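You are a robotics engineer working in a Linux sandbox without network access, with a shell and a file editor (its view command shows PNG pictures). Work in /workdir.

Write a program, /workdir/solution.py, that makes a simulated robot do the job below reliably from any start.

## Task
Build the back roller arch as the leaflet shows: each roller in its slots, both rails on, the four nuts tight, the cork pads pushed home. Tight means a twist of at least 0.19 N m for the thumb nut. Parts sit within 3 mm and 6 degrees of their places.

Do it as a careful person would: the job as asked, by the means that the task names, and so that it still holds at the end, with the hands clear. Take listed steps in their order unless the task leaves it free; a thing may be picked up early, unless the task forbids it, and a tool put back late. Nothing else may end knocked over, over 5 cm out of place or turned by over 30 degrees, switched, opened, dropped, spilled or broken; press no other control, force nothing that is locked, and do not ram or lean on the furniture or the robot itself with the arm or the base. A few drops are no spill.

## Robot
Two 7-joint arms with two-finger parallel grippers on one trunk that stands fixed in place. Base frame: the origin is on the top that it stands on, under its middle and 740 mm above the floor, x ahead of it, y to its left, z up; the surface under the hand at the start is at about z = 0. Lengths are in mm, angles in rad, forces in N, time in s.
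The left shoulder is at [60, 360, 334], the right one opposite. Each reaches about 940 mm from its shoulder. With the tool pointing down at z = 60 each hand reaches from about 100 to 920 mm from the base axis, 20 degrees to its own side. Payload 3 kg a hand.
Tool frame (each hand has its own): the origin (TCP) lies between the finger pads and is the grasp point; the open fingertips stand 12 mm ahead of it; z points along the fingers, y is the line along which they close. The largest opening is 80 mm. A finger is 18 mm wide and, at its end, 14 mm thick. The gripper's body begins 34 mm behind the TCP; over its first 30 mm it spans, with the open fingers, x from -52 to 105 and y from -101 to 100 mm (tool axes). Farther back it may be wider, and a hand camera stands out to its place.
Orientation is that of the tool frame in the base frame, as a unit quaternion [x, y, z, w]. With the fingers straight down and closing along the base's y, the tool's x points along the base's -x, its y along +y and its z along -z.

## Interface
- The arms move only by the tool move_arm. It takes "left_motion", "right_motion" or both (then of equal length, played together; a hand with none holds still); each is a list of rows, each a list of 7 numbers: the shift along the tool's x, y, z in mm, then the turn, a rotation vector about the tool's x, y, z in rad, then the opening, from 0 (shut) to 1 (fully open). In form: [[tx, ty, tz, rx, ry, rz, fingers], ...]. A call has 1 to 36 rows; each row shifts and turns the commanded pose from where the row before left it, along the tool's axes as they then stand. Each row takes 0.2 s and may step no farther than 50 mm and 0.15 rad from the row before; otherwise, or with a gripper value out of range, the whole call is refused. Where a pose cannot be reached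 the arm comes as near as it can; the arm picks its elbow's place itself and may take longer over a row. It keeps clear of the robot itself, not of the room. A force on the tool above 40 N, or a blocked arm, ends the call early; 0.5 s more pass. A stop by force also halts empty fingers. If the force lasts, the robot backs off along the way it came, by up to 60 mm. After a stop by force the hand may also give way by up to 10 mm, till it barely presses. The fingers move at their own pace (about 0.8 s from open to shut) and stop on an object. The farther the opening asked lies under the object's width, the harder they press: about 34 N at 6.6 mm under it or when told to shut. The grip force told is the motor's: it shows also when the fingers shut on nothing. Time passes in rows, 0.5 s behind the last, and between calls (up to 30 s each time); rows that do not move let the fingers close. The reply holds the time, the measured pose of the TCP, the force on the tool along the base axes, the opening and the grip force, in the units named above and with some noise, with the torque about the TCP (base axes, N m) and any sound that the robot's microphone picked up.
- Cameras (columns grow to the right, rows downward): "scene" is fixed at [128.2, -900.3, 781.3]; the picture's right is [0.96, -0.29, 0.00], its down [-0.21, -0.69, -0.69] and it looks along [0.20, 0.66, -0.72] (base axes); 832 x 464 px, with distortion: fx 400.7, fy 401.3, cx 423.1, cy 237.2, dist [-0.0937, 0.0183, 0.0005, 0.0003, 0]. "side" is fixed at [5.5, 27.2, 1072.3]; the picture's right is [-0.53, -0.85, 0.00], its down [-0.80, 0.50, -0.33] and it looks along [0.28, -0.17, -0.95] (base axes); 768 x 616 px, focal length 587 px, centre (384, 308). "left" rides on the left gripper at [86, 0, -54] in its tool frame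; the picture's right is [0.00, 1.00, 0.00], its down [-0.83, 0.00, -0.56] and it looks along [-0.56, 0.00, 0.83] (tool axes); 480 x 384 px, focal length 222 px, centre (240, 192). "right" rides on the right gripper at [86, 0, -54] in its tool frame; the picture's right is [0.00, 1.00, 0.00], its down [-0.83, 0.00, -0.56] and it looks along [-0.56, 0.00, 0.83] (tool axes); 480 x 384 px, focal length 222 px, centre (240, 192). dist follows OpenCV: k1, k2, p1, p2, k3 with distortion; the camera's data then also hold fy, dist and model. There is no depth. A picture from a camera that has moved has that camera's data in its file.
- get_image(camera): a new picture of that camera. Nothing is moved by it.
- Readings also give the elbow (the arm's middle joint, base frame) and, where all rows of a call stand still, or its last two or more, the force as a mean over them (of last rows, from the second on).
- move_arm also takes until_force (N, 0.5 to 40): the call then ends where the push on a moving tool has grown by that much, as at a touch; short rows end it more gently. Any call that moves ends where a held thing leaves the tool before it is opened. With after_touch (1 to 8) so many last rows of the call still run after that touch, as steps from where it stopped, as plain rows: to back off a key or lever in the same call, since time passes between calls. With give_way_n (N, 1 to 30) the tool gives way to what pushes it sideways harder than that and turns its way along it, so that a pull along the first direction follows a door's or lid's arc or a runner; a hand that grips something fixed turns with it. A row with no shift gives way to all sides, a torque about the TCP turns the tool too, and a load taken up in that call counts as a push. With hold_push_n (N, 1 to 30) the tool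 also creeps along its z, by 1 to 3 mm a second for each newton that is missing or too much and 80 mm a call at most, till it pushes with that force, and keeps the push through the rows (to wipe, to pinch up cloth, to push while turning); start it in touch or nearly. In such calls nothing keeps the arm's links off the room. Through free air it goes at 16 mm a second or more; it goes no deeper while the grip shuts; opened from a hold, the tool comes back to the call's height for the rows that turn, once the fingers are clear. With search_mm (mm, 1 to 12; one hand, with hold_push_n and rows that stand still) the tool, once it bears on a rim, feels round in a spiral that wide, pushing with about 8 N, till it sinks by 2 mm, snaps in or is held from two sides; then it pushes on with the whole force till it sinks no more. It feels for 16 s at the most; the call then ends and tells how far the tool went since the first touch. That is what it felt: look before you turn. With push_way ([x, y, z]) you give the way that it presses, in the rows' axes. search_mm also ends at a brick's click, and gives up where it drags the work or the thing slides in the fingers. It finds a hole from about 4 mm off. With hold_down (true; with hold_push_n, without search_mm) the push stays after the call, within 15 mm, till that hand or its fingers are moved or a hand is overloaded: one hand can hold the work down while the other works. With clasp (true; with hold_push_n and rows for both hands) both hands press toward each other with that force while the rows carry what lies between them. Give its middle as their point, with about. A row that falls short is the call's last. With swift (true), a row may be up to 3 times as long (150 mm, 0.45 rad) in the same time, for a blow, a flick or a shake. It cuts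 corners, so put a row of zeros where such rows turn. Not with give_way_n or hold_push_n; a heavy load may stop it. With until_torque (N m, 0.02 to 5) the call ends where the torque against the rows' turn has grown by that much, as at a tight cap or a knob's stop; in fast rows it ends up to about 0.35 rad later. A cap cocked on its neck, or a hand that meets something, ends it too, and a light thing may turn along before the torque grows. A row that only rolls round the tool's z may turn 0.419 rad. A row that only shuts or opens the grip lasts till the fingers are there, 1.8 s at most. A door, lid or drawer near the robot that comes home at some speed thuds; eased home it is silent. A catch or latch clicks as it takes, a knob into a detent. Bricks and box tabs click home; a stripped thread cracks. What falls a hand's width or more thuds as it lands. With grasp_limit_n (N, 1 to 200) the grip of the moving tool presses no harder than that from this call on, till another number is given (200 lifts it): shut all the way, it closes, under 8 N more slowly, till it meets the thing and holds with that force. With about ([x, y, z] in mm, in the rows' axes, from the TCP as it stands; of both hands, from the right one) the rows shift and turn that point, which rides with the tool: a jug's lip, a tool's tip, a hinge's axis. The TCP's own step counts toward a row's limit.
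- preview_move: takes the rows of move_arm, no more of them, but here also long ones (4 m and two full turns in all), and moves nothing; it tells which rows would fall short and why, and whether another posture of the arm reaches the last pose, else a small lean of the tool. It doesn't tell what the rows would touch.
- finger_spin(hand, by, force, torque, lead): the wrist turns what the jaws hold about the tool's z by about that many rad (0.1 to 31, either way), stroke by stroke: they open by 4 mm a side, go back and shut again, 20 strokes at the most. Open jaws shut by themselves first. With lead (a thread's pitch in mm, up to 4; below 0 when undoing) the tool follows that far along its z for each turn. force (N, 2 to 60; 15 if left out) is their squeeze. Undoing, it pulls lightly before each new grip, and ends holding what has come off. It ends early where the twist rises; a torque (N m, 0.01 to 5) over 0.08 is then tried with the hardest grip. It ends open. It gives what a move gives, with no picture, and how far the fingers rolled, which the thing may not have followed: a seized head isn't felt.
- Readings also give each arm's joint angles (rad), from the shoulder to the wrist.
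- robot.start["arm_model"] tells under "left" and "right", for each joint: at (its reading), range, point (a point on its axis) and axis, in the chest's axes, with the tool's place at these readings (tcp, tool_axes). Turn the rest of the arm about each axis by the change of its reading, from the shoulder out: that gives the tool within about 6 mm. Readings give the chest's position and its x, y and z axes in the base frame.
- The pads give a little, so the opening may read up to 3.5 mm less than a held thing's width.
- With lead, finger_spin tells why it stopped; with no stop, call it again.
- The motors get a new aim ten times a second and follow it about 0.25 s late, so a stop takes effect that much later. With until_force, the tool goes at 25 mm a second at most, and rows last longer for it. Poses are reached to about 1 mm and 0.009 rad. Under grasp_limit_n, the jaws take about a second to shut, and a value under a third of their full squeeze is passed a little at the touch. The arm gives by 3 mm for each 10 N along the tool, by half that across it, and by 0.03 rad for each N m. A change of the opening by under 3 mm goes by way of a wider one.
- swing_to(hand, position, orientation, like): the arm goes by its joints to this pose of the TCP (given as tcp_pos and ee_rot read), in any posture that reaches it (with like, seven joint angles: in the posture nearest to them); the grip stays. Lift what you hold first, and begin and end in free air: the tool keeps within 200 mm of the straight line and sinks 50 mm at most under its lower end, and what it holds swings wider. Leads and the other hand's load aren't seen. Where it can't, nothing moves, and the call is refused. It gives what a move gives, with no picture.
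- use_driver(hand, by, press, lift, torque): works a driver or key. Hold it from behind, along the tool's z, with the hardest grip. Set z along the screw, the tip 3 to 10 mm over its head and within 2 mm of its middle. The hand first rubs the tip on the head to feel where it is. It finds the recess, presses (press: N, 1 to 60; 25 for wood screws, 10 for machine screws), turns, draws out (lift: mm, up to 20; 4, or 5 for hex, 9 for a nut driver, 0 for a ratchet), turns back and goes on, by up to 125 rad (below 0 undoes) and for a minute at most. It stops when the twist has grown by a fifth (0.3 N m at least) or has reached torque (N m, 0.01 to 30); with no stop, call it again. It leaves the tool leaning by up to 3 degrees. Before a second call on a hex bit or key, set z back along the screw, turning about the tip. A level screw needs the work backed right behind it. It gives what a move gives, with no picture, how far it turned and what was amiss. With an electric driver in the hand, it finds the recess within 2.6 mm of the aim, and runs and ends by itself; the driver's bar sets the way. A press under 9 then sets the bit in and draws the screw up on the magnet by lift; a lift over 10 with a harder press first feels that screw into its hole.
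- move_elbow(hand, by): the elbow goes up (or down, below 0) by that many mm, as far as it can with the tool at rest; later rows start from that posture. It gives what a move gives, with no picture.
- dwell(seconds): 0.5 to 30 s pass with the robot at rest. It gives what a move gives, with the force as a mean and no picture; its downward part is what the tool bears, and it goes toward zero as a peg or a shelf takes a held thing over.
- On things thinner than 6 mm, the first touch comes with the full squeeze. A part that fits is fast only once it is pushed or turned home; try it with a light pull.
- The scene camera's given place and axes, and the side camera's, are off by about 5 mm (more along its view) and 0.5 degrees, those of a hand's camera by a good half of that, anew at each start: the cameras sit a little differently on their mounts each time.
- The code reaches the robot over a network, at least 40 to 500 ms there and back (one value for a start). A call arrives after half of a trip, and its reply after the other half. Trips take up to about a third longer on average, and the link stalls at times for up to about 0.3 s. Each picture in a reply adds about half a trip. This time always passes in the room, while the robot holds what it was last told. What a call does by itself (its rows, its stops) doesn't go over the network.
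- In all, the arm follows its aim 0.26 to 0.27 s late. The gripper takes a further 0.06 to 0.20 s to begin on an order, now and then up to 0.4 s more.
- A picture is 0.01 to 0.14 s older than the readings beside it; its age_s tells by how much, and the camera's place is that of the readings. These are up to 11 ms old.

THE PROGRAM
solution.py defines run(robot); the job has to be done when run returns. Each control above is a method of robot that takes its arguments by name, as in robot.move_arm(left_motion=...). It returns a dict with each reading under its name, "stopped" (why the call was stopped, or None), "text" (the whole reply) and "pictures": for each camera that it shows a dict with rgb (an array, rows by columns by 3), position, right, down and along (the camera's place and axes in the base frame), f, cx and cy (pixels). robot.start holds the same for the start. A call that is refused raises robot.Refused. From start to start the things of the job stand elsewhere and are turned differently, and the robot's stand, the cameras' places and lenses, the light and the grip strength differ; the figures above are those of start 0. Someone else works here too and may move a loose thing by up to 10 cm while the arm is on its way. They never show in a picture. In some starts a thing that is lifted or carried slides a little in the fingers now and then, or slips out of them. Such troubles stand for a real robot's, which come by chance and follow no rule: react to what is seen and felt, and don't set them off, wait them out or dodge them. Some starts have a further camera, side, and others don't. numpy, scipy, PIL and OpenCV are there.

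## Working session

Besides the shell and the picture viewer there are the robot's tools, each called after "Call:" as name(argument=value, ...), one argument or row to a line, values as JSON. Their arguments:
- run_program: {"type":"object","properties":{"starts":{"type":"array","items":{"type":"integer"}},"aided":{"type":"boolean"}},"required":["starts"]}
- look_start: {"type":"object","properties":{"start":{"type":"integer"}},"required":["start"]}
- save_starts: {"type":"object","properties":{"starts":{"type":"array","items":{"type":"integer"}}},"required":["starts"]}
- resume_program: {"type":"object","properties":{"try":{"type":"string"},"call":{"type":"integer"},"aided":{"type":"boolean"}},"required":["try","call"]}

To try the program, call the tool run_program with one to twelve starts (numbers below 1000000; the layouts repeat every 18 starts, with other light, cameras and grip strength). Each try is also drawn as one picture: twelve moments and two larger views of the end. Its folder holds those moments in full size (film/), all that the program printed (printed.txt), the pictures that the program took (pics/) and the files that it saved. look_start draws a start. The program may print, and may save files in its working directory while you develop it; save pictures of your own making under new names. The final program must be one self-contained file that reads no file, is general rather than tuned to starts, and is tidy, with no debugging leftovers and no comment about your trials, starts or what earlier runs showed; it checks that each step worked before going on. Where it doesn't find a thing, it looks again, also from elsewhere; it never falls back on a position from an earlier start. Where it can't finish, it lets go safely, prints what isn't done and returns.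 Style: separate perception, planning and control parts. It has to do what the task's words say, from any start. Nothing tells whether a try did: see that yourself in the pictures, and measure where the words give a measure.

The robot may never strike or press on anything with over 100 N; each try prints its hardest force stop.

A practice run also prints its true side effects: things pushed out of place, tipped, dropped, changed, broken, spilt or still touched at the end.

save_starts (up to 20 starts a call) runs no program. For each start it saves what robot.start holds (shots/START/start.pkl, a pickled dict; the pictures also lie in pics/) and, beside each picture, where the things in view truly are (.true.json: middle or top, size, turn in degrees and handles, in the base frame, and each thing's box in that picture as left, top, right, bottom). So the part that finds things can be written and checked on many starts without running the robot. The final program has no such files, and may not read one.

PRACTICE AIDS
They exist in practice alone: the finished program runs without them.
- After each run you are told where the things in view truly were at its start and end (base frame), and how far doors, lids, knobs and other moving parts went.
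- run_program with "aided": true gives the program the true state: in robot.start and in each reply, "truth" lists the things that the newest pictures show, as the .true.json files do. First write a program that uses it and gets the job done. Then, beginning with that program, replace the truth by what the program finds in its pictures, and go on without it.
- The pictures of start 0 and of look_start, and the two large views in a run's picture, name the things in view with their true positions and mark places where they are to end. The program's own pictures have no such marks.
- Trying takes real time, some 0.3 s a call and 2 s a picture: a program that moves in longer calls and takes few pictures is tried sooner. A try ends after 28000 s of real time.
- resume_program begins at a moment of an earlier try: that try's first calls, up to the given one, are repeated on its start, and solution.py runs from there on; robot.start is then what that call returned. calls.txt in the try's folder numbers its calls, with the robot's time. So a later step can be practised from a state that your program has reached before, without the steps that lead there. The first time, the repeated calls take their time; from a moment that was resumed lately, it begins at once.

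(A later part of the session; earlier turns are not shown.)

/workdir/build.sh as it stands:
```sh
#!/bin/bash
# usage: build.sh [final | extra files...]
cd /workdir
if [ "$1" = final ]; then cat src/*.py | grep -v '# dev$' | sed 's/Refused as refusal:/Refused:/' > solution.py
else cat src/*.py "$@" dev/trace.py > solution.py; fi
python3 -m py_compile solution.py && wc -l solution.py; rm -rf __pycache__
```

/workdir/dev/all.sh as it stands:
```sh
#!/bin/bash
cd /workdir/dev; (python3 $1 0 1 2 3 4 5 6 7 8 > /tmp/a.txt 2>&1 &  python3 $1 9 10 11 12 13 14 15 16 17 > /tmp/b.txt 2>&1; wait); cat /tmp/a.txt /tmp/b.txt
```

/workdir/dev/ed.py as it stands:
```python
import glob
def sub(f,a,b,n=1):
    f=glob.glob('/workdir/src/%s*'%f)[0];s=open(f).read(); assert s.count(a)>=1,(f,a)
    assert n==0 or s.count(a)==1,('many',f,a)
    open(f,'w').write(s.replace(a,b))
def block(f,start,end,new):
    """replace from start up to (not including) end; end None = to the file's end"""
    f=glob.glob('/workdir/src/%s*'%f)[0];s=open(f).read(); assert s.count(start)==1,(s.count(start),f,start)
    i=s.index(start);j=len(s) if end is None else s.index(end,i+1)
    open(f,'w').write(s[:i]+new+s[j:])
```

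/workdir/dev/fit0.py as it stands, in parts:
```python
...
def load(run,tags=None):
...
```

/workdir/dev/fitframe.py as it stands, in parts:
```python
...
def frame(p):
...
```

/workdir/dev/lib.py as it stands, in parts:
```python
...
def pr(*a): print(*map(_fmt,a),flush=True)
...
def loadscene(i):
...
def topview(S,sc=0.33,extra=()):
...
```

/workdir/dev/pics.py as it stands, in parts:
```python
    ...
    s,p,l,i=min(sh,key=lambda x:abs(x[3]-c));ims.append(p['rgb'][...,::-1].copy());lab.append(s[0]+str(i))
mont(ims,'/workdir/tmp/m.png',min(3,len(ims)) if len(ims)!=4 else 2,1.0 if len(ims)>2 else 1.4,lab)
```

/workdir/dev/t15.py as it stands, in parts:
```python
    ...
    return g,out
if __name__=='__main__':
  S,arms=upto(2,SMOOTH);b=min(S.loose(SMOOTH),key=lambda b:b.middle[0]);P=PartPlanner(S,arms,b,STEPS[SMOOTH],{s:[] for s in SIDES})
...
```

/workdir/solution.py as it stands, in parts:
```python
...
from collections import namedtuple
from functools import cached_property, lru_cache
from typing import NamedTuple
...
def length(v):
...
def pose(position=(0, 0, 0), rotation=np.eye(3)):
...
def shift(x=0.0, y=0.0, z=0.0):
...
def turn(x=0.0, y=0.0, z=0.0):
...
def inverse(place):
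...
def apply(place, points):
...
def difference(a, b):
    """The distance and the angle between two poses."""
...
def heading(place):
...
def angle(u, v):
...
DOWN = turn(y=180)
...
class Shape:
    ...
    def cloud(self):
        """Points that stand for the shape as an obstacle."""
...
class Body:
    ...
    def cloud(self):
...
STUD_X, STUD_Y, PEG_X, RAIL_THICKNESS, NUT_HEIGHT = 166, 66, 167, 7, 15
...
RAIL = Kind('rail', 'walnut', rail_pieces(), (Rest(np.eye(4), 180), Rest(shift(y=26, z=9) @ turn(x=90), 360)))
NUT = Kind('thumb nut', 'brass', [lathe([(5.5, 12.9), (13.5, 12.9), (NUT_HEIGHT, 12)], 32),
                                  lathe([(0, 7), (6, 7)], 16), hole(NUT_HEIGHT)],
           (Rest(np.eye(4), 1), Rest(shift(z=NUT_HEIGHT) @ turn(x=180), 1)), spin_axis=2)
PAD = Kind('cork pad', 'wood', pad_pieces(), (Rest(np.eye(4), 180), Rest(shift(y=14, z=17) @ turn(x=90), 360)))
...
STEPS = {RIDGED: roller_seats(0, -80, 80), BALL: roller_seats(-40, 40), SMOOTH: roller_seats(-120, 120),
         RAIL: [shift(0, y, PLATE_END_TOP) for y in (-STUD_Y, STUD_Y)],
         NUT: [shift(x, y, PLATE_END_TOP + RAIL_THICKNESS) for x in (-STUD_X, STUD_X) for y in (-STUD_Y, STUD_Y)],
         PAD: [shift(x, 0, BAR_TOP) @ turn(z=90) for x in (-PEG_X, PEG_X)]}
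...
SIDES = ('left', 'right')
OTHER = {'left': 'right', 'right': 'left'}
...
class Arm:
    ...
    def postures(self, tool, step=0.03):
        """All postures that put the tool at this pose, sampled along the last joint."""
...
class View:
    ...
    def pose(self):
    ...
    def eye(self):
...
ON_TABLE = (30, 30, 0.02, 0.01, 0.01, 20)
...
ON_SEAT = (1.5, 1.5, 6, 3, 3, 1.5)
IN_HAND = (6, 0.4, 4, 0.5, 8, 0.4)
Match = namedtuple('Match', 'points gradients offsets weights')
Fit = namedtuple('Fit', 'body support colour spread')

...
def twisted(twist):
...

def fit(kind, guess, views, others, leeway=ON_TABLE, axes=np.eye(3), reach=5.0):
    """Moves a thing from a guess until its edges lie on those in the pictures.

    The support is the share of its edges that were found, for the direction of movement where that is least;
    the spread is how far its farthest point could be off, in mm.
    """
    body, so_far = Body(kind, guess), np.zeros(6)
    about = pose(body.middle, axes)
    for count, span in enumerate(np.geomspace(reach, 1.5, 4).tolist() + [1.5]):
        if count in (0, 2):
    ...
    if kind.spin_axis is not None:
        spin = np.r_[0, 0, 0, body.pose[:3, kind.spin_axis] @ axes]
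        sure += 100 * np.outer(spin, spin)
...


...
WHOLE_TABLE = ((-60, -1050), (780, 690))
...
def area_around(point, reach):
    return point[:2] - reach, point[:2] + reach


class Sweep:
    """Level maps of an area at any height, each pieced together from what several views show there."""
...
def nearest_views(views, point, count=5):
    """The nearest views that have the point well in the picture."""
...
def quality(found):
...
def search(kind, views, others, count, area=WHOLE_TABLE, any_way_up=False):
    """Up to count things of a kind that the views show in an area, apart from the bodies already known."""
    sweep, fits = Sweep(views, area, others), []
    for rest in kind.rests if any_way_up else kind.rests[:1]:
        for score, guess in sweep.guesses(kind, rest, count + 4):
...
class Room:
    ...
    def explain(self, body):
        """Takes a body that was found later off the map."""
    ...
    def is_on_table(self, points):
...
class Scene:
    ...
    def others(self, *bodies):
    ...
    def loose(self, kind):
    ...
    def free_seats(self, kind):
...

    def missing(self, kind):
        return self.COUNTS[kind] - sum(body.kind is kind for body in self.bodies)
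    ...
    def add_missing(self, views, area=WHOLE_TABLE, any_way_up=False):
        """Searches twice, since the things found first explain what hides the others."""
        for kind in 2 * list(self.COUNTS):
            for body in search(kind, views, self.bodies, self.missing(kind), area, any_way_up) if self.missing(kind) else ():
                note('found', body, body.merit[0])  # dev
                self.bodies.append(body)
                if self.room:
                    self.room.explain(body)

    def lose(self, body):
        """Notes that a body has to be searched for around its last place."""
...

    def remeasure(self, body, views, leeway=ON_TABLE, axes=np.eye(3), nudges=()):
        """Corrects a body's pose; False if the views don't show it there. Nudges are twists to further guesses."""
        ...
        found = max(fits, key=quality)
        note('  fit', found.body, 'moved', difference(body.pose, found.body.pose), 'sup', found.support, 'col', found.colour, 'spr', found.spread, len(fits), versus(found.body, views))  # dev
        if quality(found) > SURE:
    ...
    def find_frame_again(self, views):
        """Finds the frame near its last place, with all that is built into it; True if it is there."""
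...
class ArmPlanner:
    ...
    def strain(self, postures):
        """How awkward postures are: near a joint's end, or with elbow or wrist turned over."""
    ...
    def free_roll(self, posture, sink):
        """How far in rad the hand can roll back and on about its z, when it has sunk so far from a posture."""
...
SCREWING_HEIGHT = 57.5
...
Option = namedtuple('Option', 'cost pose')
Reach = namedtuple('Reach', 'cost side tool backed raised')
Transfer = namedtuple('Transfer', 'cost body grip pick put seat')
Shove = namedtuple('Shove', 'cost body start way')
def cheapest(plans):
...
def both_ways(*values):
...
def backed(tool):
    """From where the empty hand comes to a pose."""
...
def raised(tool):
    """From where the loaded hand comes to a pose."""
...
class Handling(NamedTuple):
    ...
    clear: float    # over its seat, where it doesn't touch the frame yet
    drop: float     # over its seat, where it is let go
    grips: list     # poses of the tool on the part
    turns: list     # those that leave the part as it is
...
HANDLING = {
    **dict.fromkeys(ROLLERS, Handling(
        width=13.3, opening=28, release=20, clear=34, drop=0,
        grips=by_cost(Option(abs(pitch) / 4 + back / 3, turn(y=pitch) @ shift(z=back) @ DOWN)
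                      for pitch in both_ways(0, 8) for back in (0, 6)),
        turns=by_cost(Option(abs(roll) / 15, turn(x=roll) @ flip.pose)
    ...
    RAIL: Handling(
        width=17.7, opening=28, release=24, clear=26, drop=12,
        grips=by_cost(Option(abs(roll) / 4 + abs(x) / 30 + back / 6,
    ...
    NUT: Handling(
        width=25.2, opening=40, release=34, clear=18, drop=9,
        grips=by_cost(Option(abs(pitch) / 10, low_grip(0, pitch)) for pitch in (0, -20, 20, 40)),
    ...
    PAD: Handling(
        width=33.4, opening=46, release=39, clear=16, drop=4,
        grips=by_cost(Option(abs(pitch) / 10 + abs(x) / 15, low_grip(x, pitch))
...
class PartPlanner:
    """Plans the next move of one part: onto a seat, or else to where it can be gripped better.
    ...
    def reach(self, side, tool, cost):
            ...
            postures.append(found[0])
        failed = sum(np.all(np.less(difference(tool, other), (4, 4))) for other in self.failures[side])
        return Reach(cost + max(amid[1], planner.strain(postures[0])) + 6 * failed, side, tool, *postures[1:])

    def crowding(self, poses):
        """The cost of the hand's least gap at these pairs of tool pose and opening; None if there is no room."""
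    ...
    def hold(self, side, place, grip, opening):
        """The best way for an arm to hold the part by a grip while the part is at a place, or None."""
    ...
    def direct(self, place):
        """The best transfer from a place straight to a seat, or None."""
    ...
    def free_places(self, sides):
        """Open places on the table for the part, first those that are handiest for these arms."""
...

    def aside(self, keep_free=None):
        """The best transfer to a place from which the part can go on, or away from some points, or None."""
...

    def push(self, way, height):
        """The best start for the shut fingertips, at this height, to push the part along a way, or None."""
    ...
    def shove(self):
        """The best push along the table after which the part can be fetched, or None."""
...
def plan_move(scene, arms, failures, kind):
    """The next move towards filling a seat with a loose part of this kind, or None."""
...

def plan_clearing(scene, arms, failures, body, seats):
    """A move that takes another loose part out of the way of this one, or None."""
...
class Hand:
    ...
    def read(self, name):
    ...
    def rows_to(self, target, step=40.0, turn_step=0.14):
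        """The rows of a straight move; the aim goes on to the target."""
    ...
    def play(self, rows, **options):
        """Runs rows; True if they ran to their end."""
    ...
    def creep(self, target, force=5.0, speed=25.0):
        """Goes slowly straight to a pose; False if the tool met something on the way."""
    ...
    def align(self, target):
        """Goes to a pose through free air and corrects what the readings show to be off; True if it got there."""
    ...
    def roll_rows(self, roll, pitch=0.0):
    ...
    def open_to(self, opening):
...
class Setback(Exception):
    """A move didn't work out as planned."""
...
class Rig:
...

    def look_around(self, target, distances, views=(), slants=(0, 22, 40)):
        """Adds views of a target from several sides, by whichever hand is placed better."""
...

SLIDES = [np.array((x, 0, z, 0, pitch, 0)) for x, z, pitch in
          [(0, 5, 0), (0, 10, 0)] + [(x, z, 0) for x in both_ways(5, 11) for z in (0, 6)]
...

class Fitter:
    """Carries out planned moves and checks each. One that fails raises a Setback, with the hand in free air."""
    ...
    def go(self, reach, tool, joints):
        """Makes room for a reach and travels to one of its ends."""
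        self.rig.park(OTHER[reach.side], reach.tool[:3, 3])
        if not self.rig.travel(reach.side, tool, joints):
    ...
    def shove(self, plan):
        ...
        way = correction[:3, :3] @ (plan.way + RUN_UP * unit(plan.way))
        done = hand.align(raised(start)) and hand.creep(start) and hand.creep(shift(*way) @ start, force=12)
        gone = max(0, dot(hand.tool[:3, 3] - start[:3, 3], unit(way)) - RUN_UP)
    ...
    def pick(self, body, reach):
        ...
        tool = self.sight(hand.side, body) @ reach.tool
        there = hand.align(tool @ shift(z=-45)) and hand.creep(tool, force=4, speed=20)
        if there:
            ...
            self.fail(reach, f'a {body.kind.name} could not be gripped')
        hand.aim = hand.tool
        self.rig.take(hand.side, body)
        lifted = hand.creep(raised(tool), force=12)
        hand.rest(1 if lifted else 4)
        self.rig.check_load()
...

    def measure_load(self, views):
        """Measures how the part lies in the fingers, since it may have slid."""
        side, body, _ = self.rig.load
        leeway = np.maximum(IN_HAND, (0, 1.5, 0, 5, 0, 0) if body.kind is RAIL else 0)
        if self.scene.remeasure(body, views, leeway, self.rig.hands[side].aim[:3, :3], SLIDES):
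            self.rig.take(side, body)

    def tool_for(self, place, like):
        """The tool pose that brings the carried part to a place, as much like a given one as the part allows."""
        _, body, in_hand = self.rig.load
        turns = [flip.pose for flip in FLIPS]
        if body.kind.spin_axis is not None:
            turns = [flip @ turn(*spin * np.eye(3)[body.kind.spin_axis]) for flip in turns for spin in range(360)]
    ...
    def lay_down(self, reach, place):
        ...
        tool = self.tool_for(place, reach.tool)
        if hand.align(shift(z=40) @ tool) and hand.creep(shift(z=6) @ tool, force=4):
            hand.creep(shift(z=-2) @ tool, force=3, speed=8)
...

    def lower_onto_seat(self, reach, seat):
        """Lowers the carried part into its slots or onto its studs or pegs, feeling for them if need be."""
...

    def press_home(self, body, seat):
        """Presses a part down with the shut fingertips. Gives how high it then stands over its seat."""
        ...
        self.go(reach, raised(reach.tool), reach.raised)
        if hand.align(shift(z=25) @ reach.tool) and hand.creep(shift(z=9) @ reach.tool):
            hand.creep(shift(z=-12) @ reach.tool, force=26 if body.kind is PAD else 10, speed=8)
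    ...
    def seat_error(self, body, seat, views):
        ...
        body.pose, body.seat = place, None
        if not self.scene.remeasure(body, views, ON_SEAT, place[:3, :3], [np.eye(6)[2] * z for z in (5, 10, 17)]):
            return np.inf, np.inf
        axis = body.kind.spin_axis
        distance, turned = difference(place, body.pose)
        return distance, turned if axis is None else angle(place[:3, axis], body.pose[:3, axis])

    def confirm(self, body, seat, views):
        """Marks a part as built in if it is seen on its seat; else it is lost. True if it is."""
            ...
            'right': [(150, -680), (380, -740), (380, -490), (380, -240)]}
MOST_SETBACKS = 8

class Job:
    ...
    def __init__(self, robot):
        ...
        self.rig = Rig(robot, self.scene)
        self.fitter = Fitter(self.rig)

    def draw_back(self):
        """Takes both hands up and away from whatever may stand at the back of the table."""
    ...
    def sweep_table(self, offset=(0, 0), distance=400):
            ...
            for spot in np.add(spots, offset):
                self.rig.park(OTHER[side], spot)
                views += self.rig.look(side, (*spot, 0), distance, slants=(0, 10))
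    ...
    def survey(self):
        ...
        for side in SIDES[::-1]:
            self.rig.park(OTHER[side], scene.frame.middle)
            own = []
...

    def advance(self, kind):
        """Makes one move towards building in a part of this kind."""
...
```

```bash
cd /workdir && cat > tmp/e2.py <<'E'
import sys; sys.path.insert(0,'/workdir/dev')
from ed import *
# perception
sub('40','leeway=ON_TABLE, axes=np.eye(3), reach=5.0):','leeway=ON_TABLE, about=None, reach=5.0):')
sub('40','''until its edges lie on those in the pictures.

''','''until its edges lie on those in the pictures.

    The leeway counts in the axes of the pose given as about, or else in the base's, about the thing's middle.
''')
sub('40','    about = pose(body.middle, axes)\n    for count','    about = pose(body.middle) if about is None else about\n    for count')
sub('40','body.pose[:3, kind.spin_axis] @ axes]','body.pose[:3, kind.spin_axis] @ about[:3, :3]]')
block('40','    def remeasure(self',"        note('  fit'",'''    def remeasure(self, body, views, leeway=ON_TABLE, about=None, nudges=()):
        """Corrects a body's pose; False if the views don't show it there. Nudges are twists to further guesses."""
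        found = fit(body.kind, body.pose, views, self.others(body), leeway, about, reach=7)
        if nudges and quality(found) < 0.6:
            guesses = [about @ twisted(nudge) @ inverse(about) @ body.pose for nudge in nudges]
            nudged = max((fit(body.kind, guess, views, self.others(body), leeway, about, reach=7) for guess in guesses),
                         key=quality)
            note('  nudged', quality(found), quality(nudged))  # dev
            found = nudged if quality(nudged) > quality(found) + 0.08 else found
''')
sub('40',"found.spread, len(fits), versus","found.spread, versus")
sub('40','''                note('found', body, body.merit[0])  # dev
                self.bodies.append(body)
''','''                note('found', body, body.merit[0], versus(body, views))  # dev
                self.bodies.append(body)
''')
sub('40','''    sweep, fits = Sweep(views, area, others), []
''','''    sweep, fits = Sweep(views, area, others), []
''')
sub('40','''    return point[:2] - reach, point[:2] + reach
''','''    return np.clip([point[:2] - reach, point[:2] + reach], *WHOLE_TABLE)
''')
block('40','''            for body in search(kind, views, self.bodies, self.missing(kind)''','    def lose(','''            if self.missing(kind):
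                for body in search(kind, views, self.bodies, self.missing(kind), area, any_way_up):
                    note('found', body, body.merit[0], versus(body, views))  # dev
                    self.add(body)

    def add(self, body):
        if not self.room:
            self.bodies.append(body)
        elif self.room.is_on_table(body.middle):
            self.bodies.append(body)
            self.room.explain(body)

''')
sub('40','''    def missing(self, kind):''','''    def next_kind(self):
        """The kind of part that the leaflet has next; None once all are built in."""
        return next((kind for kind in STEPS if self.free_seats(kind)), None)

    def missing(self, kind):''')

# grips
sub('55',"'cost body grip pick put seat')","'cost body grip pick put seat place', defaults=[None])")
sub('55','''    drop: float     # over its seat, where it is let go
''','''    caught: float   # over its seat, where it surely is in its slots or on its studs or pegs
    drop: float     # over its seat, where it is let go
''')
sub('55','clear=34, drop=0,','clear=34, caught=6.5, drop=1.5,')
sub('55','clear=26, drop=12,','clear=26, caught=15.5, drop=12,')
sub('55','clear=18, drop=9,','clear=18, caught=11, drop=9,')
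sub('55','clear=16, drop=4,','clear=16, caught=6.5, drop=4,')
block('55','        failed = sum(','    def crowding(','''        failed = sum(3 + 3 * (turned < 4) for other in self.failures[side]
                     for distance, turned in [difference(tool, other)] if distance < 4)
        return Reach(cost + max(amid[1], *planner.strain(np.array(postures))) + failed, side, tool, *postures[1:])

''')
block('55','    def aside(self','    def push(self','''    def staging(self, side, grip, keep_free=None):
        """The best transfer, once the part is in this grip, to a place from which it can go on, or None.

        The place is to lie well away from the points in keep_free.
        """
        seaters = [seating[0] for either in SIDES for other in self.handling.grips[:4]
                   if (seating := self.seating(either, other))]
        found = []
        for place in self.free_places({side, cheapest(seaters).side if seaters else side}):
            if keep_free is not None and cKDTree(keep_free).query(apply(place, self.body.kind.sparse))[0].min() < 130:
                continue
            put = self.hold(side, shift(z=3) @ place, grip, self.handling.opening)
            onward = put and (self.direct(place) if self.seats else put)
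            if onward:
                found.append(Transfer(5 + put.cost + onward.cost, self.body, grip, None, put, None, place))
            if len(found) >= 6:
                break
        return cheapest(found)

    def aside(self, keep_free=None):
        """The best transfer from where the part lies to another place on the table, or None."""
        picks = list(itertools.islice(self.picks(self.body.pose), 4))
        grip, pick = min(picks, key=lambda pair: pair[0].cost + pair[1].cost, default=(None, None))
        move = pick and self.staging(pick.side, grip, keep_free)
        return move and move._replace(cost=move.cost + grip.cost + pick.cost, pick=pick)

''')
sub('55','''def plan_clearing(''','''def plan_onward(scene, arms, failures, load):
    """The move for a part that is in hand already: to a seat, or else to the table. None if there is none."""
    side, body, in_hand = load
    seats = scene.free_seats(body.kind) if body.kind is scene.next_kind() else ()
    planner, grip = PartPlanner(scene, arms, failures, body, seats), Option(0, inverse(in_hand))
    seating = planner.seating(side, grip)
    best = seating and Transfer(seating[0].cost, body, grip, None, *seating)
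    if not best or best.cost > 6:
        best = cheapest([best, planner.staging(side, grip)])
    return best or PartPlanner(scene, arms, failures, body).staging(side, grip)


def plan_clearing(''')

# skills
block('70','SLIDES = ','class Fitter','''SLIDES = [np.array((x, 0, z, 0, 0, 0)) for x in both_ways(5, 11) for z in (0, 6)]
SAGS = [np.array((0, 0, z, 0, pitch, 0)) for z in (0, 6) for pitch in both_ways(0, 6, 13, 22)]
PROBES = [(0, 0), (0, 0), (1.2, 0), (-1.2, 0), (0, 1.2), (0, -1.2), (2.2, 0), (-2.2, 0), (0, 2.2), (0, -2.2)]
SNUG, TIGHT, THREAD_PITCH, MOST_TURNING = 0.15, 0.2, 1.0, 70.0


''')
sub('70','self.rig.park(OTHER[reach.side], reach.tool[:3, 3])','self.rig.make_room(reach.side, reach.tool[:3, 3])')
sub('70','hand.align(raised(start)) and','hand.move(raised(start)) and')
sub('70','hand.align(tool @ shift(z=-45)) and','hand.move(tool @ shift(z=-45), step=10) and')
sub('70','''        hand.aim = hand.tool
        self.rig.take(hand.side, body)
        lifted = hand.creep(raised(tool), force=12)
''','''        self.rig.take(hand.side, body, hand.tool)
        lifted = hand.creep(raised(tool), force=5 if body.kind is NUT else 12)
''')
block('70','    def measure_load(','    def tool_for(','''    def measure_load(self, views):
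        """Measures how the part lies in the fingers, since it may have slid."""
        side, body, _ = self.rig.load
        tool = next(view.tool for view in views if view.camera is self.scene.cameras[side])
        if body.kind is not RAIL:
            leeway, nudges = IN_HAND, SAGS + SLIDES
        else:
            leeway, nudges = (RAIL_IN_HAND, SAGS + SLIDES) if len(views) > 1 else ((0.4, *RAIL_IN_HAND[1:]), SAGS)
        if self.scene.remeasure(body, views, leeway, tool, nudges):
            self.rig.take(side, body, tool)

''')
sub('40','IN_HAND = (6, 0.4, 4, 0.5, 8, 0.4)\n','IN_HAND = (6, 0.4, 4, 0.5, 8, 0.4)\nRAIL_IN_HAND = (6, 0.5, 4, 1, 8, 0.3)\n')
sub('70','hand.align(shift(z=40) @ tool) and','hand.move(shift(z=40) @ tool, step=20) and')
block('70','    def lower_onto_seat(','    def press_home(','''    def is_caught(self, seat):
        """Whether the lowered part has gone far enough in; a rail, which can tip, has to be looked at for that."""
        body, place = self.rig.load.body, self.scene.frame.pose @ seat
        if body.kind is RAIL and body.pose[2, 3] - place[2, 3] < HANDLING[RAIL].caught:
            self.measure_load(self.rig.glance(body.middle))
        ends = [(x, 0, 0) for x in both_ways(STUD_X if body.kind is RAIL else 0)]
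        heights = (apply(body.pose, ends) - apply(place, ends))[:, 2]
        note('  lowered', heights, self.rig.hands[self.rig.load.side].stopped)  # dev
        return heights.mean() < HANDLING[body.kind].caught and heights.max() < HANDLING[body.kind].caught + 1.5

    def lower_onto_seat(self, reach, seat):
        """Lowers the carried part into its slots or onto its studs or pegs, feeling for them if need be."""
        hand, body = self.rig.hands[reach.side], self.rig.load.body
        handling, home = HANDLING[body.kind], self.tool_for(self.scene.frame.pose @ seat, reach.tool)
        hand.move(shift(z=handling.clear + 10) @ home, step=20)
        for count, probe in enumerate(PROBES):
            if count in (0, 1, 6) or body.kind is RAIL:
                home = self.aim_at_seat(reach, seat)
            goal = shift(*(self.scene.frame.pose @ seat)[:3, :2] @ probe) @ home
            if hand.move(shift(z=handling.clear) @ goal, step=10):
                hand.creep(shift(z=handling.drop - 0.5) @ goal, force=8, speed=10)
                self.rig.check_load()
                if self.is_caught(seat):
                    return
            hand.creep(shift(z=handling.clear + 6) @ goal, force=12)
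        hand.move(raised(hand.aim), step=15)
        self.fail(reach, f'a {body.kind.name} would not go onto its seat')

    def regrip_nut(self, hand, first):
        """Opens the fingers, rolls back to the pose at which a stroke begins and shuts them; True if on the nut."""
        rolled = (heading(inverse(first) @ hand.aim) + 60) % 360 - 60
        hand.open_to(HANDLING[NUT].release)
        hand.play(hand.rows_to(first @ turn(z=rolled)) + hand.roll_rows(-np.radians(rolled)))
        hand.open_to(0)
        return abs(hand.gap - HANDLING[NUT].width) < 3

    def screw(self, stud):
        """Runs the held nut down its stud, stroke by stroke, and tightens it; True if the twist showed it tight."""
        hand = self.rig.hands[self.rig.load.side]
        back, on = self.rig.planner(hand.side).free_roll(hand.joints, 0)
        back, self.rig.load = max(back, min(on, 2) - 4), None
        stroke = np.clip(on - back, 0.4, 4)
        first = shift(*stud[:2, 3], SCREWING_HEIGHT) @ turn(z=heading(hand.aim @ DOWN) - np.degrees(back)) @ DOWN
        snug, turned = False, 0.0
        while not snug and turned < MOST_TURNING and self.regrip_nut(hand, first):
            snug, turned = hand.roll_until(stroke, SNUG, THREAD_PITCH), turned + stroke
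        tight = snug and any(self.regrip_nut(hand, first) and hand.roll_until(min(stroke, 1.4), TIGHT, step=step)
                             for step in (0.04, 0.08, 0.2, 0.401))
        # A stop lets the hand spring back a little, so the last stroke runs on until the fingers slip.
        if snug and self.regrip_nut(hand, first):
            hand.play(hand.roll_rows(min(stroke, 1.2)))
        note('  screwed', turned, (back, on), snug, tight, hand.read('gripper_force'))  # dev
        hand.open_to(HANDLING[NUT].release)
        hand.move(backed(hand.aim), step=15)
        return tight

''')
sub('70','hand.align(shift(z=25) @ reach.tool) and','hand.move(shift(z=25) @ reach.tool, step=15) and')
sub('70','ON_SEAT, place[:3, :3], [','ON_SEAT, place, [')
block('70','    def confirm(self',None,'''    def confirm(self, body, seat):
        """Whether a part is seen on its seat. It is lost if it isn't seen near there at all."""
        for again in (False, True):
            middle = apply(self.scene.frame.pose @ seat, body.kind.middle)
            views = self.rig.look_around(middle, (200, 200, 240), slants=(30, 45)) if again else self.rig.glance(middle)
            self.scene.remeasure(self.scene.frame, views)
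            error = self.seat_error(body, seat, views)
            note('  seat error', error)  # dev
            if np.all(np.less(error, (2.5, 4) if again else (1.8, 3))):
                return True
        if np.isinf(error[0]):
            self.scene.lose(body)
        return False

    def build_in(self, reach, grip, seat):
        """Fits the carried part to its seat."""
        body, fast = self.rig.load.body, True
        reach = self.come_to_seat(reach, grip, seat)
        self.lower_onto_seat(reach, seat)
        if body.kind is NUT:
            fast = self.screw(self.scene.frame.pose @ seat)
        else:
            self.let_go(HANDLING[body.kind].release)
        body.pose = self.scene.frame.pose @ seat
        for attempt in range(3 if body.kind in (RAIL, PAD) else 1):
            if body.kind is PAD or attempt:
                self.press_home(body, seat)
            if self.confirm(body, seat):
                body.pose, body.seat = self.scene.frame.pose @ seat, seat
                if not fast:
                    print('A thumb nut is down, but its twist could not be shown to be enough.')
                return
            if body not in self.scene.bodies or difference(body.pose, self.scene.frame.pose @ seat)[1] > 2.5:
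                break
        self.fail(reach, f'a {body.kind.name} does not sit right')

    def carry_out(self, plan):
        if isinstance(plan, Shove):
            self.shove(plan)
            return
        if plan.pick:
            self.pick(plan.body, plan.pick)
        if plan.seat is None:
            self.lay_down(plan.put, plan.place)
        else:
            self.build_in(plan.put, plan.grip, plan.seat)

    def give_up_load(self):
        """Lowers a part that is still in hand until something bears it, and lets it go."""
        side, body, _ = self.rig.load
        hand = self.rig.hands[side]
        hand.creep(shift(z=-body.cloud[:, 2].min() - 2) @ hand.aim, force=3, speed=20)
        self.let_go(HANDLING[body.kind].opening)
''')
sub('70','''        distance, turned = difference(place, body.pose)
        return distance, turned if axis is None else angle(place[:3, axis], body.pose[:3, axis])
''','''        if axis is not None:
            return difference(place, body.pose)[0], angle(place[:3, axis], body.pose[:3, axis])
        ends = [(x, 0, 0) for x in both_ways(0.8 * body.kind.radius)]
        return length(apply(body.pose, ends) - apply(place, ends)).max(), difference(place, body.pose)[1]
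''')
block('60','    def look_around(',None,'''    def glance(self, target):
        """Views from those hands that are near a target already."""
        return [self.view(side) for side in SIDES if length(self.hands[side].tool[:3, 3] - target) < 400]

    def look_around(self, target, distances, views=(), slants=(0, 22, 40)):
        """Adds views of a target from several sides, by the empty hand or else by the one that is placed better."""
        views, fresh, loaded = list(views), [], self.load and self.load.side
        awkward = {side: abs(length(target[:2] - self.arms[side].shoulder[:2]) - 420) for side in SIDES}
        for side in sorted(SIDES, key=lambda side: (side == loaded, awkward[side])):
            if not fresh:
                if OTHER[side] != loaded:
                    self.make_room(side, target)
                for distance in distances:
                    fresh += self.look(side, target, distance, views + fresh, slants)
        return views + fresh
''')
# job
sub('80','self.rig.park(OTHER[side], spot)','self.rig.make_room(side, spot)')
sub('80','self.rig.park(OTHER[side], scene.frame.middle)','self.rig.make_room(side, scene.frame.middle)')
sub('80','MOST_SETBACKS = 8','MOST_SETBACKS, MOST_MOVES = 10, 16')
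block('80','    def advance(self',None,'''    def look_again(self):
        """Goes over the whole table once more, from other viewpoints, for all that may have moved."""
        scene = self.scene
        views = self.sweep_table(self.rig.random.uniform(-90, 90, 2), 340)
        if not scene.remeasure(scene.frame, views):
            scene.find_frame_again(views)
        for body in scene.others(scene.frame):
            near = nearest_views(views, body.middle)
            if body.seat is None and near and not scene.remeasure(body, near):
                scene.lose(body)
        scene.add_missing(views, any_way_up=True)
        self.in_doubt = False

    def next_move(self):
        """Brings the scene up to date and plans one move towards the next part's seat."""
        scene, arms, failures = self.scene, self.rig.arms, self.fitter.failures
        if self.rig.load:
            return plan_onward(scene, arms, failures, self.rig.load)
        self.search_lost()
        kind = scene.next_kind()
        if self.in_doubt or not scene.loose(kind):
            self.look_again()
            self.search_lost()
        if not scene.loose(kind):
            raise Setback(f'a {kind.name} was not found')
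        return plan_move(scene, arms, failures, kind)

    def advance(self):
        """Makes one move."""
        if not self.scene.room:
            self.draw_back()
            self.survey()
        plan = self.next_move()
        note_plan(self, plan)  # dev
        if plan:
            self.fitter.carry_out(plan)
        elif self.rig.load:
            self.scene.lose(self.rig.load.body)
            self.fitter.give_up_load()
        else:
            self.in_doubt = True
            raise Setback(f'no way was found to fetch a {self.scene.next_kind().name}')

    def open_seats(self):
        return {kind: len(seats) for kind in STEPS if (seats := self.scene.free_seats(kind))}

    def fill_seat(self):
        """Makes moves until one more part is built in; False if that seems hopeless."""
        before, setbacks = self.open_seats(), 0
        for _ in range(MOST_MOVES):
            try:
                self.advance()
            except Setback as setback:
                note('SETBACK', setback)  # dev
                print(f'Setback: {setback}.')
                setbacks += 1
                self.in_doubt |= isinstance(setback, Bump) or setbacks % 4 == 0
            if self.open_seats() != before or setbacks == MOST_SETBACKS:
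                break
        return self.open_seats() != before

    def finish(self):
        """Empties the hands and takes them clear."""
        if self.rig.load:
            self.fitter.give_up_load()
        for side in 2 * SIDES:
            with suppress(Setback):
                self.rig.park(side)


def run(robot):
    job = Job(robot)
    while job.open_seats() and job.fill_seat():
        pass
    job.finish()
    left = [f'{count} x {kind.name}' for kind, count in job.open_seats().items()]
    print('Not done: ' + ', '.join(left) + '.' if left else 'The arch is built.')
''')
sub('80','''        self.fitter = Fitter(self.rig)
''','''        self.fitter = Fitter(self.rig)
        self.in_doubt = False
''')
sub('00','from functools','from contextlib import suppress\nfrom functools')
E
python3 tmp/e2.py && ./build.sh && python3 -m pyflakes solution.py 2>/dev/null | head; cd dev && time ./all.sh t13.py | cut -c1-330
```

```text
2267 solution.py
0 |rid r0 r2 r5 |bal l4(2s) r6 |smo r4 shovel40:15(4s) l7 |rai l6/r0(3s) shover120:17(4s) l8/r11 |thu r1(3s) r2 r2 asiderthu[540 150]:7 l2 |cor l4 l7 29s
1 |rid r0 r2 r7 |bal r3 r6 |smo r4 l5 |rai l9/r21(4s) shover80:16(5s) l7/r6 |thu r1(4s) r2(2s) r2 asidelthu[  90 -210]:12(3s) l2 |cor l2 shover60:10 l2 31s
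2 |rid r0 l2 |bal l3 r4 |smo r4 r12 |rai l7/r0(3s) r11/r21 |thu r2(3s) r2 r2 l2 |cor asidelcor[600 360]:11 l2 asidelcor[ 450 -270]:12 r3 16s
3 |rid r1 r2 r11 |bal l3(2s) l13 |smo l4 r9 |rai l6/r6(3s) l12/r0 |thu r1(4s) r2(3s) r2 asiderthu[360 210]:13 l5 |cor l2 NONE[452  48](4s) 28s
4 |rid l1 r2 r2 |bal l3 l3 |smo r4 r5 |rai r6/r6(3s) shover80:17(12s) l8/r11 |thu r1(3s) r1 r2 asidelthu[  90 -210]:11(2s) l3 |cor l2 l3 29s
5 |rid r0 r3 r7 |bal l5(3s) shover40:10 r3 |smo r4 r6 |rai l6/r6(3s) asiderthu[ 570 -720]:24(16s) asiderthu[ 630 -630]:24(17s) shover220:18(8s) r6/r0 |thu r1(3s) r1 r2 asiderthu[570 120]:8 l2 |cor l2 asidelcor[480 150]:12 l2 63s
6 |rid r1 l1 r5 |bal l6(3s) r7 |smo r4 r6 |rai l10/r11(5s) shover100:15(3s) r7/r0 |thu r1(3s) r2 r2 asiderthu[ 300 -810]:31(49s) r16 |cor r2 NONE[588  92](2s) 77s
7 |rid r0 r2 r11 |bal l3 l5 |smo r4 l5 |rai l6/r6(2s) shover120:20(9s) l10/r16 |thu r1(2s) r2 r2 l2 |cor r2 r6 24s
8 |rid r0 r2 r7 |bal l5 l6 |smo l4 r6 |rai l7/r6(3s) asidercor[ 90 150]:25(15s) shover200:19(10s) l6/r0 |thu r1(2s) r2 r2 asiderthu[420  90]:12 l2 |cor r3 r6 40s
9 |rid r0 r1 l6 |bal r5(3s) l8 |smo l4 r7 |rai l6/r0(3s) shover120:17(6s) l7/r6 |thu r1(3s) r2 r2 asiderthu[420  90]:10 l2 |cor l2 asidelcor[510 120]:9 l2 28s
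10 |rid r0 r1 r4 |bal r5(2s) shovel40:10(2s) l3 |smo r4 l5 |rai l10/r21(4s) shovel80:16(7s) l8/r11 |thu r1(3s) r2(2s) asiderthu[510 180]:10 l2 asiderthu[450  60]:22(29s) l3 |cor asidelcor[570 150]:10 l2 asidercor[480 120]:14 l3 60s
11 |rid r1 r2 l2 |bal r4 r4 |smo r4 r4 |rai shover180:17(34s) r6/r0(3s) shover80:21(23s) l6/r0 |thu r2(3s) r2(2s) asiderthu[570   0]:11(2s) l2 asiderthu[ 420 -660]:20(3s) r12 |cor r2 asidelcor[510 -30]:10 l2 77s
12 |rid r1 r8 shovel80:14 l8 |bal l4 l4 |smo r5(2s) r7 |rai l7/r6(4s) shover120:17(7s) l8/r11 |thu r1(3s) r1 r2 asiderthu[480  60]:8 l2 |cor l2 l3 28s
13 |rid r0 r1 l2 |bal l3 l5 |smo r4 r9 |rai l10/r16(4s) shover20:14(4s) l7/r6 |thu r1(2s) r2 r2 l3 |cor shovel40:9 l2 shovel20:8 l2 23s
14 |rid r1 r1 r10 |bal l3 l6 |smo r5 l7 |rai r6/r0 l6/r0 |thu r1(3s) r2(2s) r2 asiderthu[450  30]:8 l2 |cor l2 l2 17s
15 |rid r1 r2 r3 |bal r4 r6 |smo r4 r5 |rai l10/r16(3s) shover140:17(6s) r7/r11 |thu r1(2s) r2 r2 r15 |cor l2 shovel60:9 r3 20s
16 |rid l1 r1 r7 |bal l4 l6 |smo r4 r7 |rai r6/r0 l7/r6 |thu r1(3s) r2 r6 asiderthu[420 210]:11 l2 |cor r2 asidelcor[420 120]:12 l3 17s
17 |rid r0 r3 r9 |bal l3 l12 |smo l4 r7 |rai l6/r6(2s) shover60:17(2s) l8/r6 |thu r1(2s) r2 r6 asiderthu[570 120]:8 l2 |cor l2 l2 19s
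real	5m37.508s
user	10m18.694s
sys	0m0.428s
```

```bash
cd /workdir/dev && cat t14.py; cat > t14.py <<'E'
from lib import *
ims=[]
for i in map(int,sys.argv[1:]):
    S,arms=loadscene(i);im=topview(S,0.45,[np.vstack([b[:3]+b[3]*GLOBE for a in arms.values() for b in a.base])]);cv2.putText(im,str(i),(5,20),0,0.7,(255,255,255),2);ims.append(im)
cv2.imwrite('/workdir/tmp/m.png',np.vstack([np.hstack(ims[i:i+2]) for i in range(0,len(ims),2)]))
E
python3 t14.py 3 6 11 15 2 10
```

```text
from lib import *
ims=[]
for i in map(int,sys.argv[1:]):
    S,arms=loadscene(i)
    ex=[np.array([(a.shoulder[0]+97*np.cos(t),a.shoulder[1]+97*np.sin(t),0) for t in np.linspace(0,6.28,200)]) for a in arms.values()]+[np.array([(50*np.cos(t),50*np.sin(t),0) for t in np.linspace(0,6.28,200)])]
    im=topview(S,0.5,ex)[40:,60:-60].copy();cv2.putText(im,str(i),(5,25),0,0.8,(255,255,255),2);ims.append(im)
cv2.imwrite('/workdir/tmp/tv.png',np.vstack([np.hstack(ims[k:k+2]) for k in range(0,len(ims),2)]))
```

View /workdir/tmp/m.png

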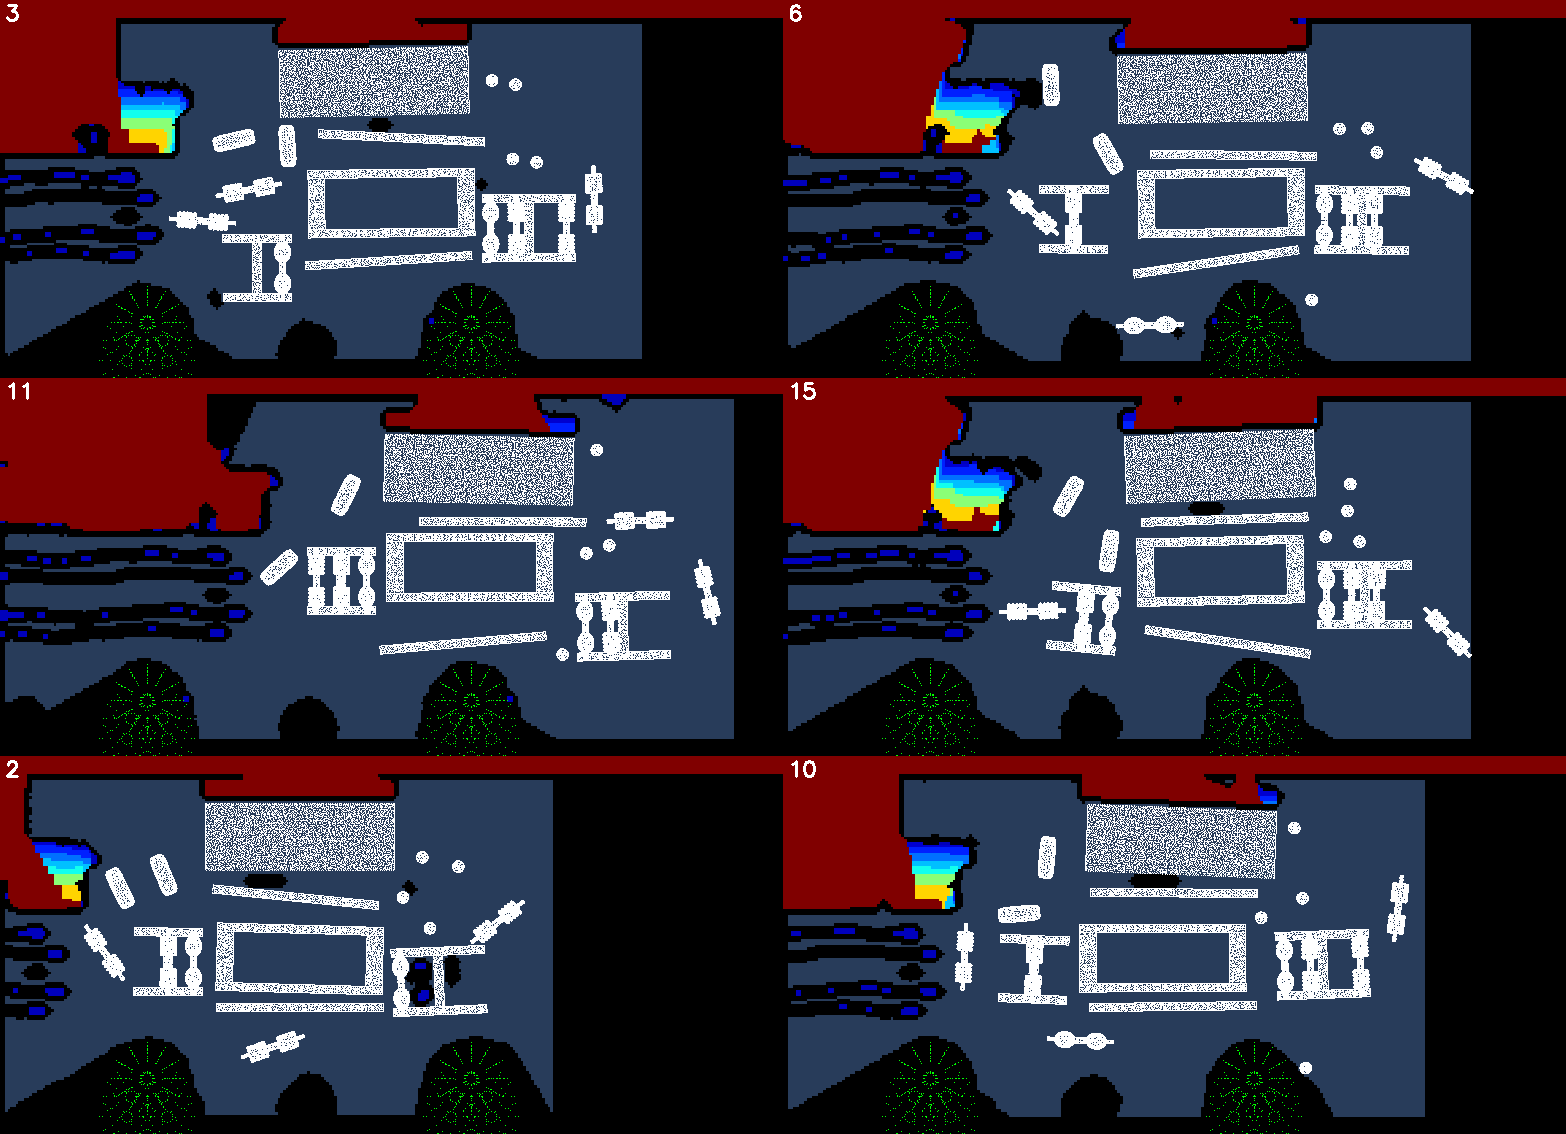

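```bash
cd /workdir/dev && cat > t20.py <<'E'
from lib import *
def built(S,upto):
    for kind,seats in STEPS.items():
        if kind is upto: return
        for s in S.free_seats(kind):
            if not S.loose(kind): S.bodies.append(Body(kind,np.eye(4)))
            b=S.loose(kind)[0];b.seat=s;b.pose=S.frame.pose@s
if __name__=='__main__':
  for i in map(int,sys.argv[1:]):
    S,arms=loadscene(i)
    for kind in (NUT,PAD):
        built(S,kind);P=PartPlanner(S,arms,{s:[] for s in SIDES},S.loose(kind)[0],STEPS[kind])
        seat=min(STEPS[kind],key=lambda s:length((S.frame.pose@s)[:2,3]-arms['right'].shoulder[:2]))
        for side in SIDES:
            res=[(p.cost+g.cost,j,p) for j,g in enumerate(HANDLING[kind].grips[:1 if kind is NUT else 99]) if (p:=P.put(side,g,seat))]
            if not res: pr(i,kind.name,side,(S.frame.pose@seat)[:2,3].round(),None);continue
            c,j,p=min(res);ap=P.arm_planner(side,p.tool)
            pr(i,kind.name[-3:],side[0],c,j,len(res),p.tool,p.raised,ap.free_roll(p.raised,RAISE) if kind is NUT else '',ap.arm_gaps(p.raised[None]))
E
python3 t20.py 3 6 11 15 10 | sed 's/  */ /g'
```

```text
3 nut l 5.28 0 1 <261.5 -349.6 59.5|75.7 0.0 -0.0> [ 0.64 1.2 1.05 1.29 -1.04 1.22 -3.23] [-4.00 0.00] [14.84]
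3 nut r 13.96 0 1 <261.5 -349.6 59.5|-74.3 -0.0 -0.0> [ 1.7 -0.4 -1.36 2.92 2.21 -0.49 -0.62] [-2.60 2.20] [22.34]
3 cork pad left [ 328. -350.] None
3 cork pad right [ 328. -350.] None
6 thumb nut left [ 262. -454.] None
6 nut r 15.94 0 1 <261.9 -453.8 59.5|-89.2 0.0 -0.0> [ 0.95 0.33 -1.62 2.83 -2.33 -0.46 -3.02] [-0.20 4.00] [32.]
6 cork pad left [ 328. -454.] None
6 cork pad right [ 328. -454.] None
11 thumb nut left [ 290. -523.] None
11 nut r 11.83 0 1 <290.4 -523.2 59.5|-135.0 -0.0 0.0> [-1.48 -0.41 1.16 3.02 0.94 0.47 1.12] [-4.00 0.60] [32.]
11 cork pad left [ 356. -524.] None
11 pad r 1.99 0 1 <356.4 -524.1 43.5|0.0 0.0 -0.0> [-0.38 -0.02 -0.13 2.91 -0.01 0.25 -0.5 ] [32.]
15 thumb nut left [ 286. -453.] None
15 nut r 14.98 0 1 <286.2 -452.6 59.5|-88.7 -0.0 0.0> [ 0.72 0.22 -1.27 2.71 -2.61 -0.42 -2.63] [-0.60 4.00] [32.]
15 cork pad left [ 352. -452.] None
15 pad r 2.77 0 1 <352.2 -452.1 43.5|1.3 -0.0 -0.0> [-0.09 -0.1 -0.24 3.01 -0.1 0.23 -0.26] [32.]
10 nut l 2.02 0 1 <262.4 -322.9 59.5|-104.8 -0.0 -0.0> [ 0.7 0.96 0.78 1.47 -0.75 1.02 -0.17] [-1.80 3.00] [16.34]
10 nut r 13.72 0 1 <262.4 -322.9 59.5|-104.8 -0.0 -0.0> [ 1.85 -0.4 -1.38 2.91 2.2 -0.5 0.04] [-3.20 1.60] [26.47]
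10 pad l 2.30 0 1 <328.4 -323.7 43.5|-179.8 -0.0 0.0> [ 1.01 0.89 0.25 1.37 -0.24 0.91 -1.82] [32.]
10 pad r 12.48 0 1 <328.4 -323.7 43.5|0.2 0.0 -0.0> [-0.88 -0.44 1.38 3.02 1.15 0.47 -0.62] [32.]
```

```bash
cd /workdir/dev && cat > t21.py <<'E'
from lib import *
out=[]
for i in range(18):
    S,arms=loadscene(i);A=arms['right']
    o=[]
    for kind in (NUT,PAD):
        p=min(((S.frame.pose@s)[:2,3] for s in STEPS[kind]),key=lambda p:length(p-A.shoulder[:2]));o+=[p.round().astype(int),int(length(p-A.shoulder[:2])),int(length(p-arms['left'].shoulder[:2]))]
    lf=[b for b in S.bodies if b.kind is LEAFLET][0]
    print(i,*o,'leaflet',lf.pose[:2,3].round(),'yaw %.0f'%heading(S.frame.pose))
for d in (200,220,245,280):
  for z in (58,110,160):
    Q=A.postures(shift(60+d,-360,z)@DOWN,0.01);room=np.minimum(Q-A.low,A.high-Q)[:,:6]
    if not len(Q): print(d,z,'none');continue
    r=room.min(1);j=np.argmax(r*(Q[:,2]>0));k=np.argmin(np.abs(Q[:,4])+9*(r<0.03)+9*(Q[:,2]<0)+0.1*np.abs(Q[:,2]))
    print(d,z,len(Q),'roomiest',Q[j,:6],'%.2f'%r[j],'least turned',Q[k,:6],'elbow',(A.frames(Q[j])[3][:3,3]-A.shoulder).round())
E
python3 t21.py | sed 's/  */ /g'
```

```text
0 [ 287 -338] 228 733 [ 353 -337] 294 756 leaflet [ 511. -147.] yaw -88
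1 [ 275 -341] 216 733 [ 341 -345] 281 759 leaflet [ 523. -181.] yaw 87
2 [ 255 -143] 291 539 [ 321 -146] 337 569 leaflet [523. 20.] yaw 88
3 [ 262 -350] 201 737 [ 328 -350] 267 758 leaflet [ 521. -146.] yaw -89
4 [ 273 -256] 237 651 [ 339 -261] 295 680 leaflet [518. -65.] yaw 86
5 [ 287 -344] 228 739 [ 353 -346] 293 764 leaflet [ 521. -162.] yaw 89
6 [ 262 -454] 222 838 [ 328 -454] 283 856 leaflet [ 506. -269.] yaw -89
7 [ 288 -341] 228 737 [ 354 -341] 294 759 leaflet [ 499. -152.] yaw -89
8 [ 288 -347] 228 742 [ 354 -346] 294 764 leaflet [ 500. -203.] yaw -88
9 [ 297 -325] 239 724 [ 363 -326] 305 750 leaflet [ 521. -198.] yaw -90
10 [ 262 -323] 205 712 [ 328 -324] 270 734 leaflet [ 513. -195.] yaw -90
11 [ 290 -523] 282 912 [ 356 -524] 338 932 leaflet [ 499. -375.] yaw -90
12 [ 294 -338] 234 736 [ 360 -338] 300 760 leaflet [ 523. -170.] yaw 91
13 [ 257 -273] 215 662 [ 323 -275] 276 687 leaflet [ 498. -128.] yaw 89
14 [ 276 -356] 215 747 [ 341 -344] 281 758 leaflet [ 522. -197.] yaw -79
15 [ 286 -453] 244 843 [ 352 -452] 306 863 leaflet [ 506. -287.] yaw -89
16 [ 272 -353] 212 743 [ 338 -351] 278 763 leaflet [ 522. -150.] yaw -88
17 [ 285 -350] 225 745 [ 351 -346] 291 763 leaflet [ 518. -152.] yaw -85
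200 58 406 roomiest [-0.27 0.19 0.46 2.82 2.64 -0.17] 0.22 least turned [-0.82 0.21 1.19 3.01 1.84 -0.2 ] elbow [136. -0. 297.]
200 110 274 roomiest [-1.58 0.17 1.76 2.84 2.66 -0.37] 0.20 least turned [-1.65 -0.47 1.35 2.95 -2.11 -0.54] elbow [ 81. -40. 314.]
200 160 84 roomiest [-0.83 -0.25 0.7 2.81 -2.83 -0.54] 0.03 least turned [-0.88 -0.26 0.74 2.82 -2.8 -0.55] elbow [ 28. 48. 322.]
220 58 396 roomiest [-0.33 0.22 0.51 2.77 2.59 -0.21] 0.27 least turned [-1.07 0.52 1.33 2.97 1.63 -0.51] elbow [146. -7. 292.]
220 110 248 roomiest [-1.33 0.17 1.49 2.77 2.67 -0.39] 0.19 least turned [-1.73 -0.45 1.46 2.87 -2.15 -0.54] elbow [ 95. -40. 310.]
220 160 78 roomiest [-0.99 -0.21 0.87 2.75 -2.83 -0.55] 0.03 least turned [-1.12 -0.25 0.97 2.76 -2.75 -0.56] elbow [ 45. 46. 320.]
245 58 445 roomiest [-0.38 0.27 0.56 2.69 2.54 -0.26] 0.32 least turned [-1.02 0.55 1.26 2.87 1.73 -0.53] elbow [158. -17. 285.]
245 110 218 roomiest [-1.04 0.19 1.18 2.69 2.7 -0.41] 0.16 least turned [-1.29 0.43 1.53 2.78 2.21 -0.54] elbow [111. -39. 305.]
245 160 62 roomiest [-1.27 -0.17 1.17 2.67 -2.84 -0.56] 0.02 least turned [-1.37 -0.23 1.23 2.68 -2.74 -0.57] elbow [ 66. 43. 317.]
280 58 593 roomiest [-0.36 0.34 0.5 2.57 2.6 -0.31] 0.26 least turned [-0.98 0.1 0.73 3.01 -0.82 0.09] elbow [176. -24. 274.]
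280 110 310 roomiest [-0.75 0.23 0.86 2.57 2.73 -0.45] 0.12 least turned [-0.96 -0.55 1.32 3.01 1.12 0.6 ] elbow [134. -38. 296.]
280 160 144 roomiest [-2.06 1.64 1.7 2.96 -1.46 1.67] 0.08 least turned [-0.85 -0.87 1.15 3.01 1.06 0.93] elbow [ -75. -318. -12.]
```

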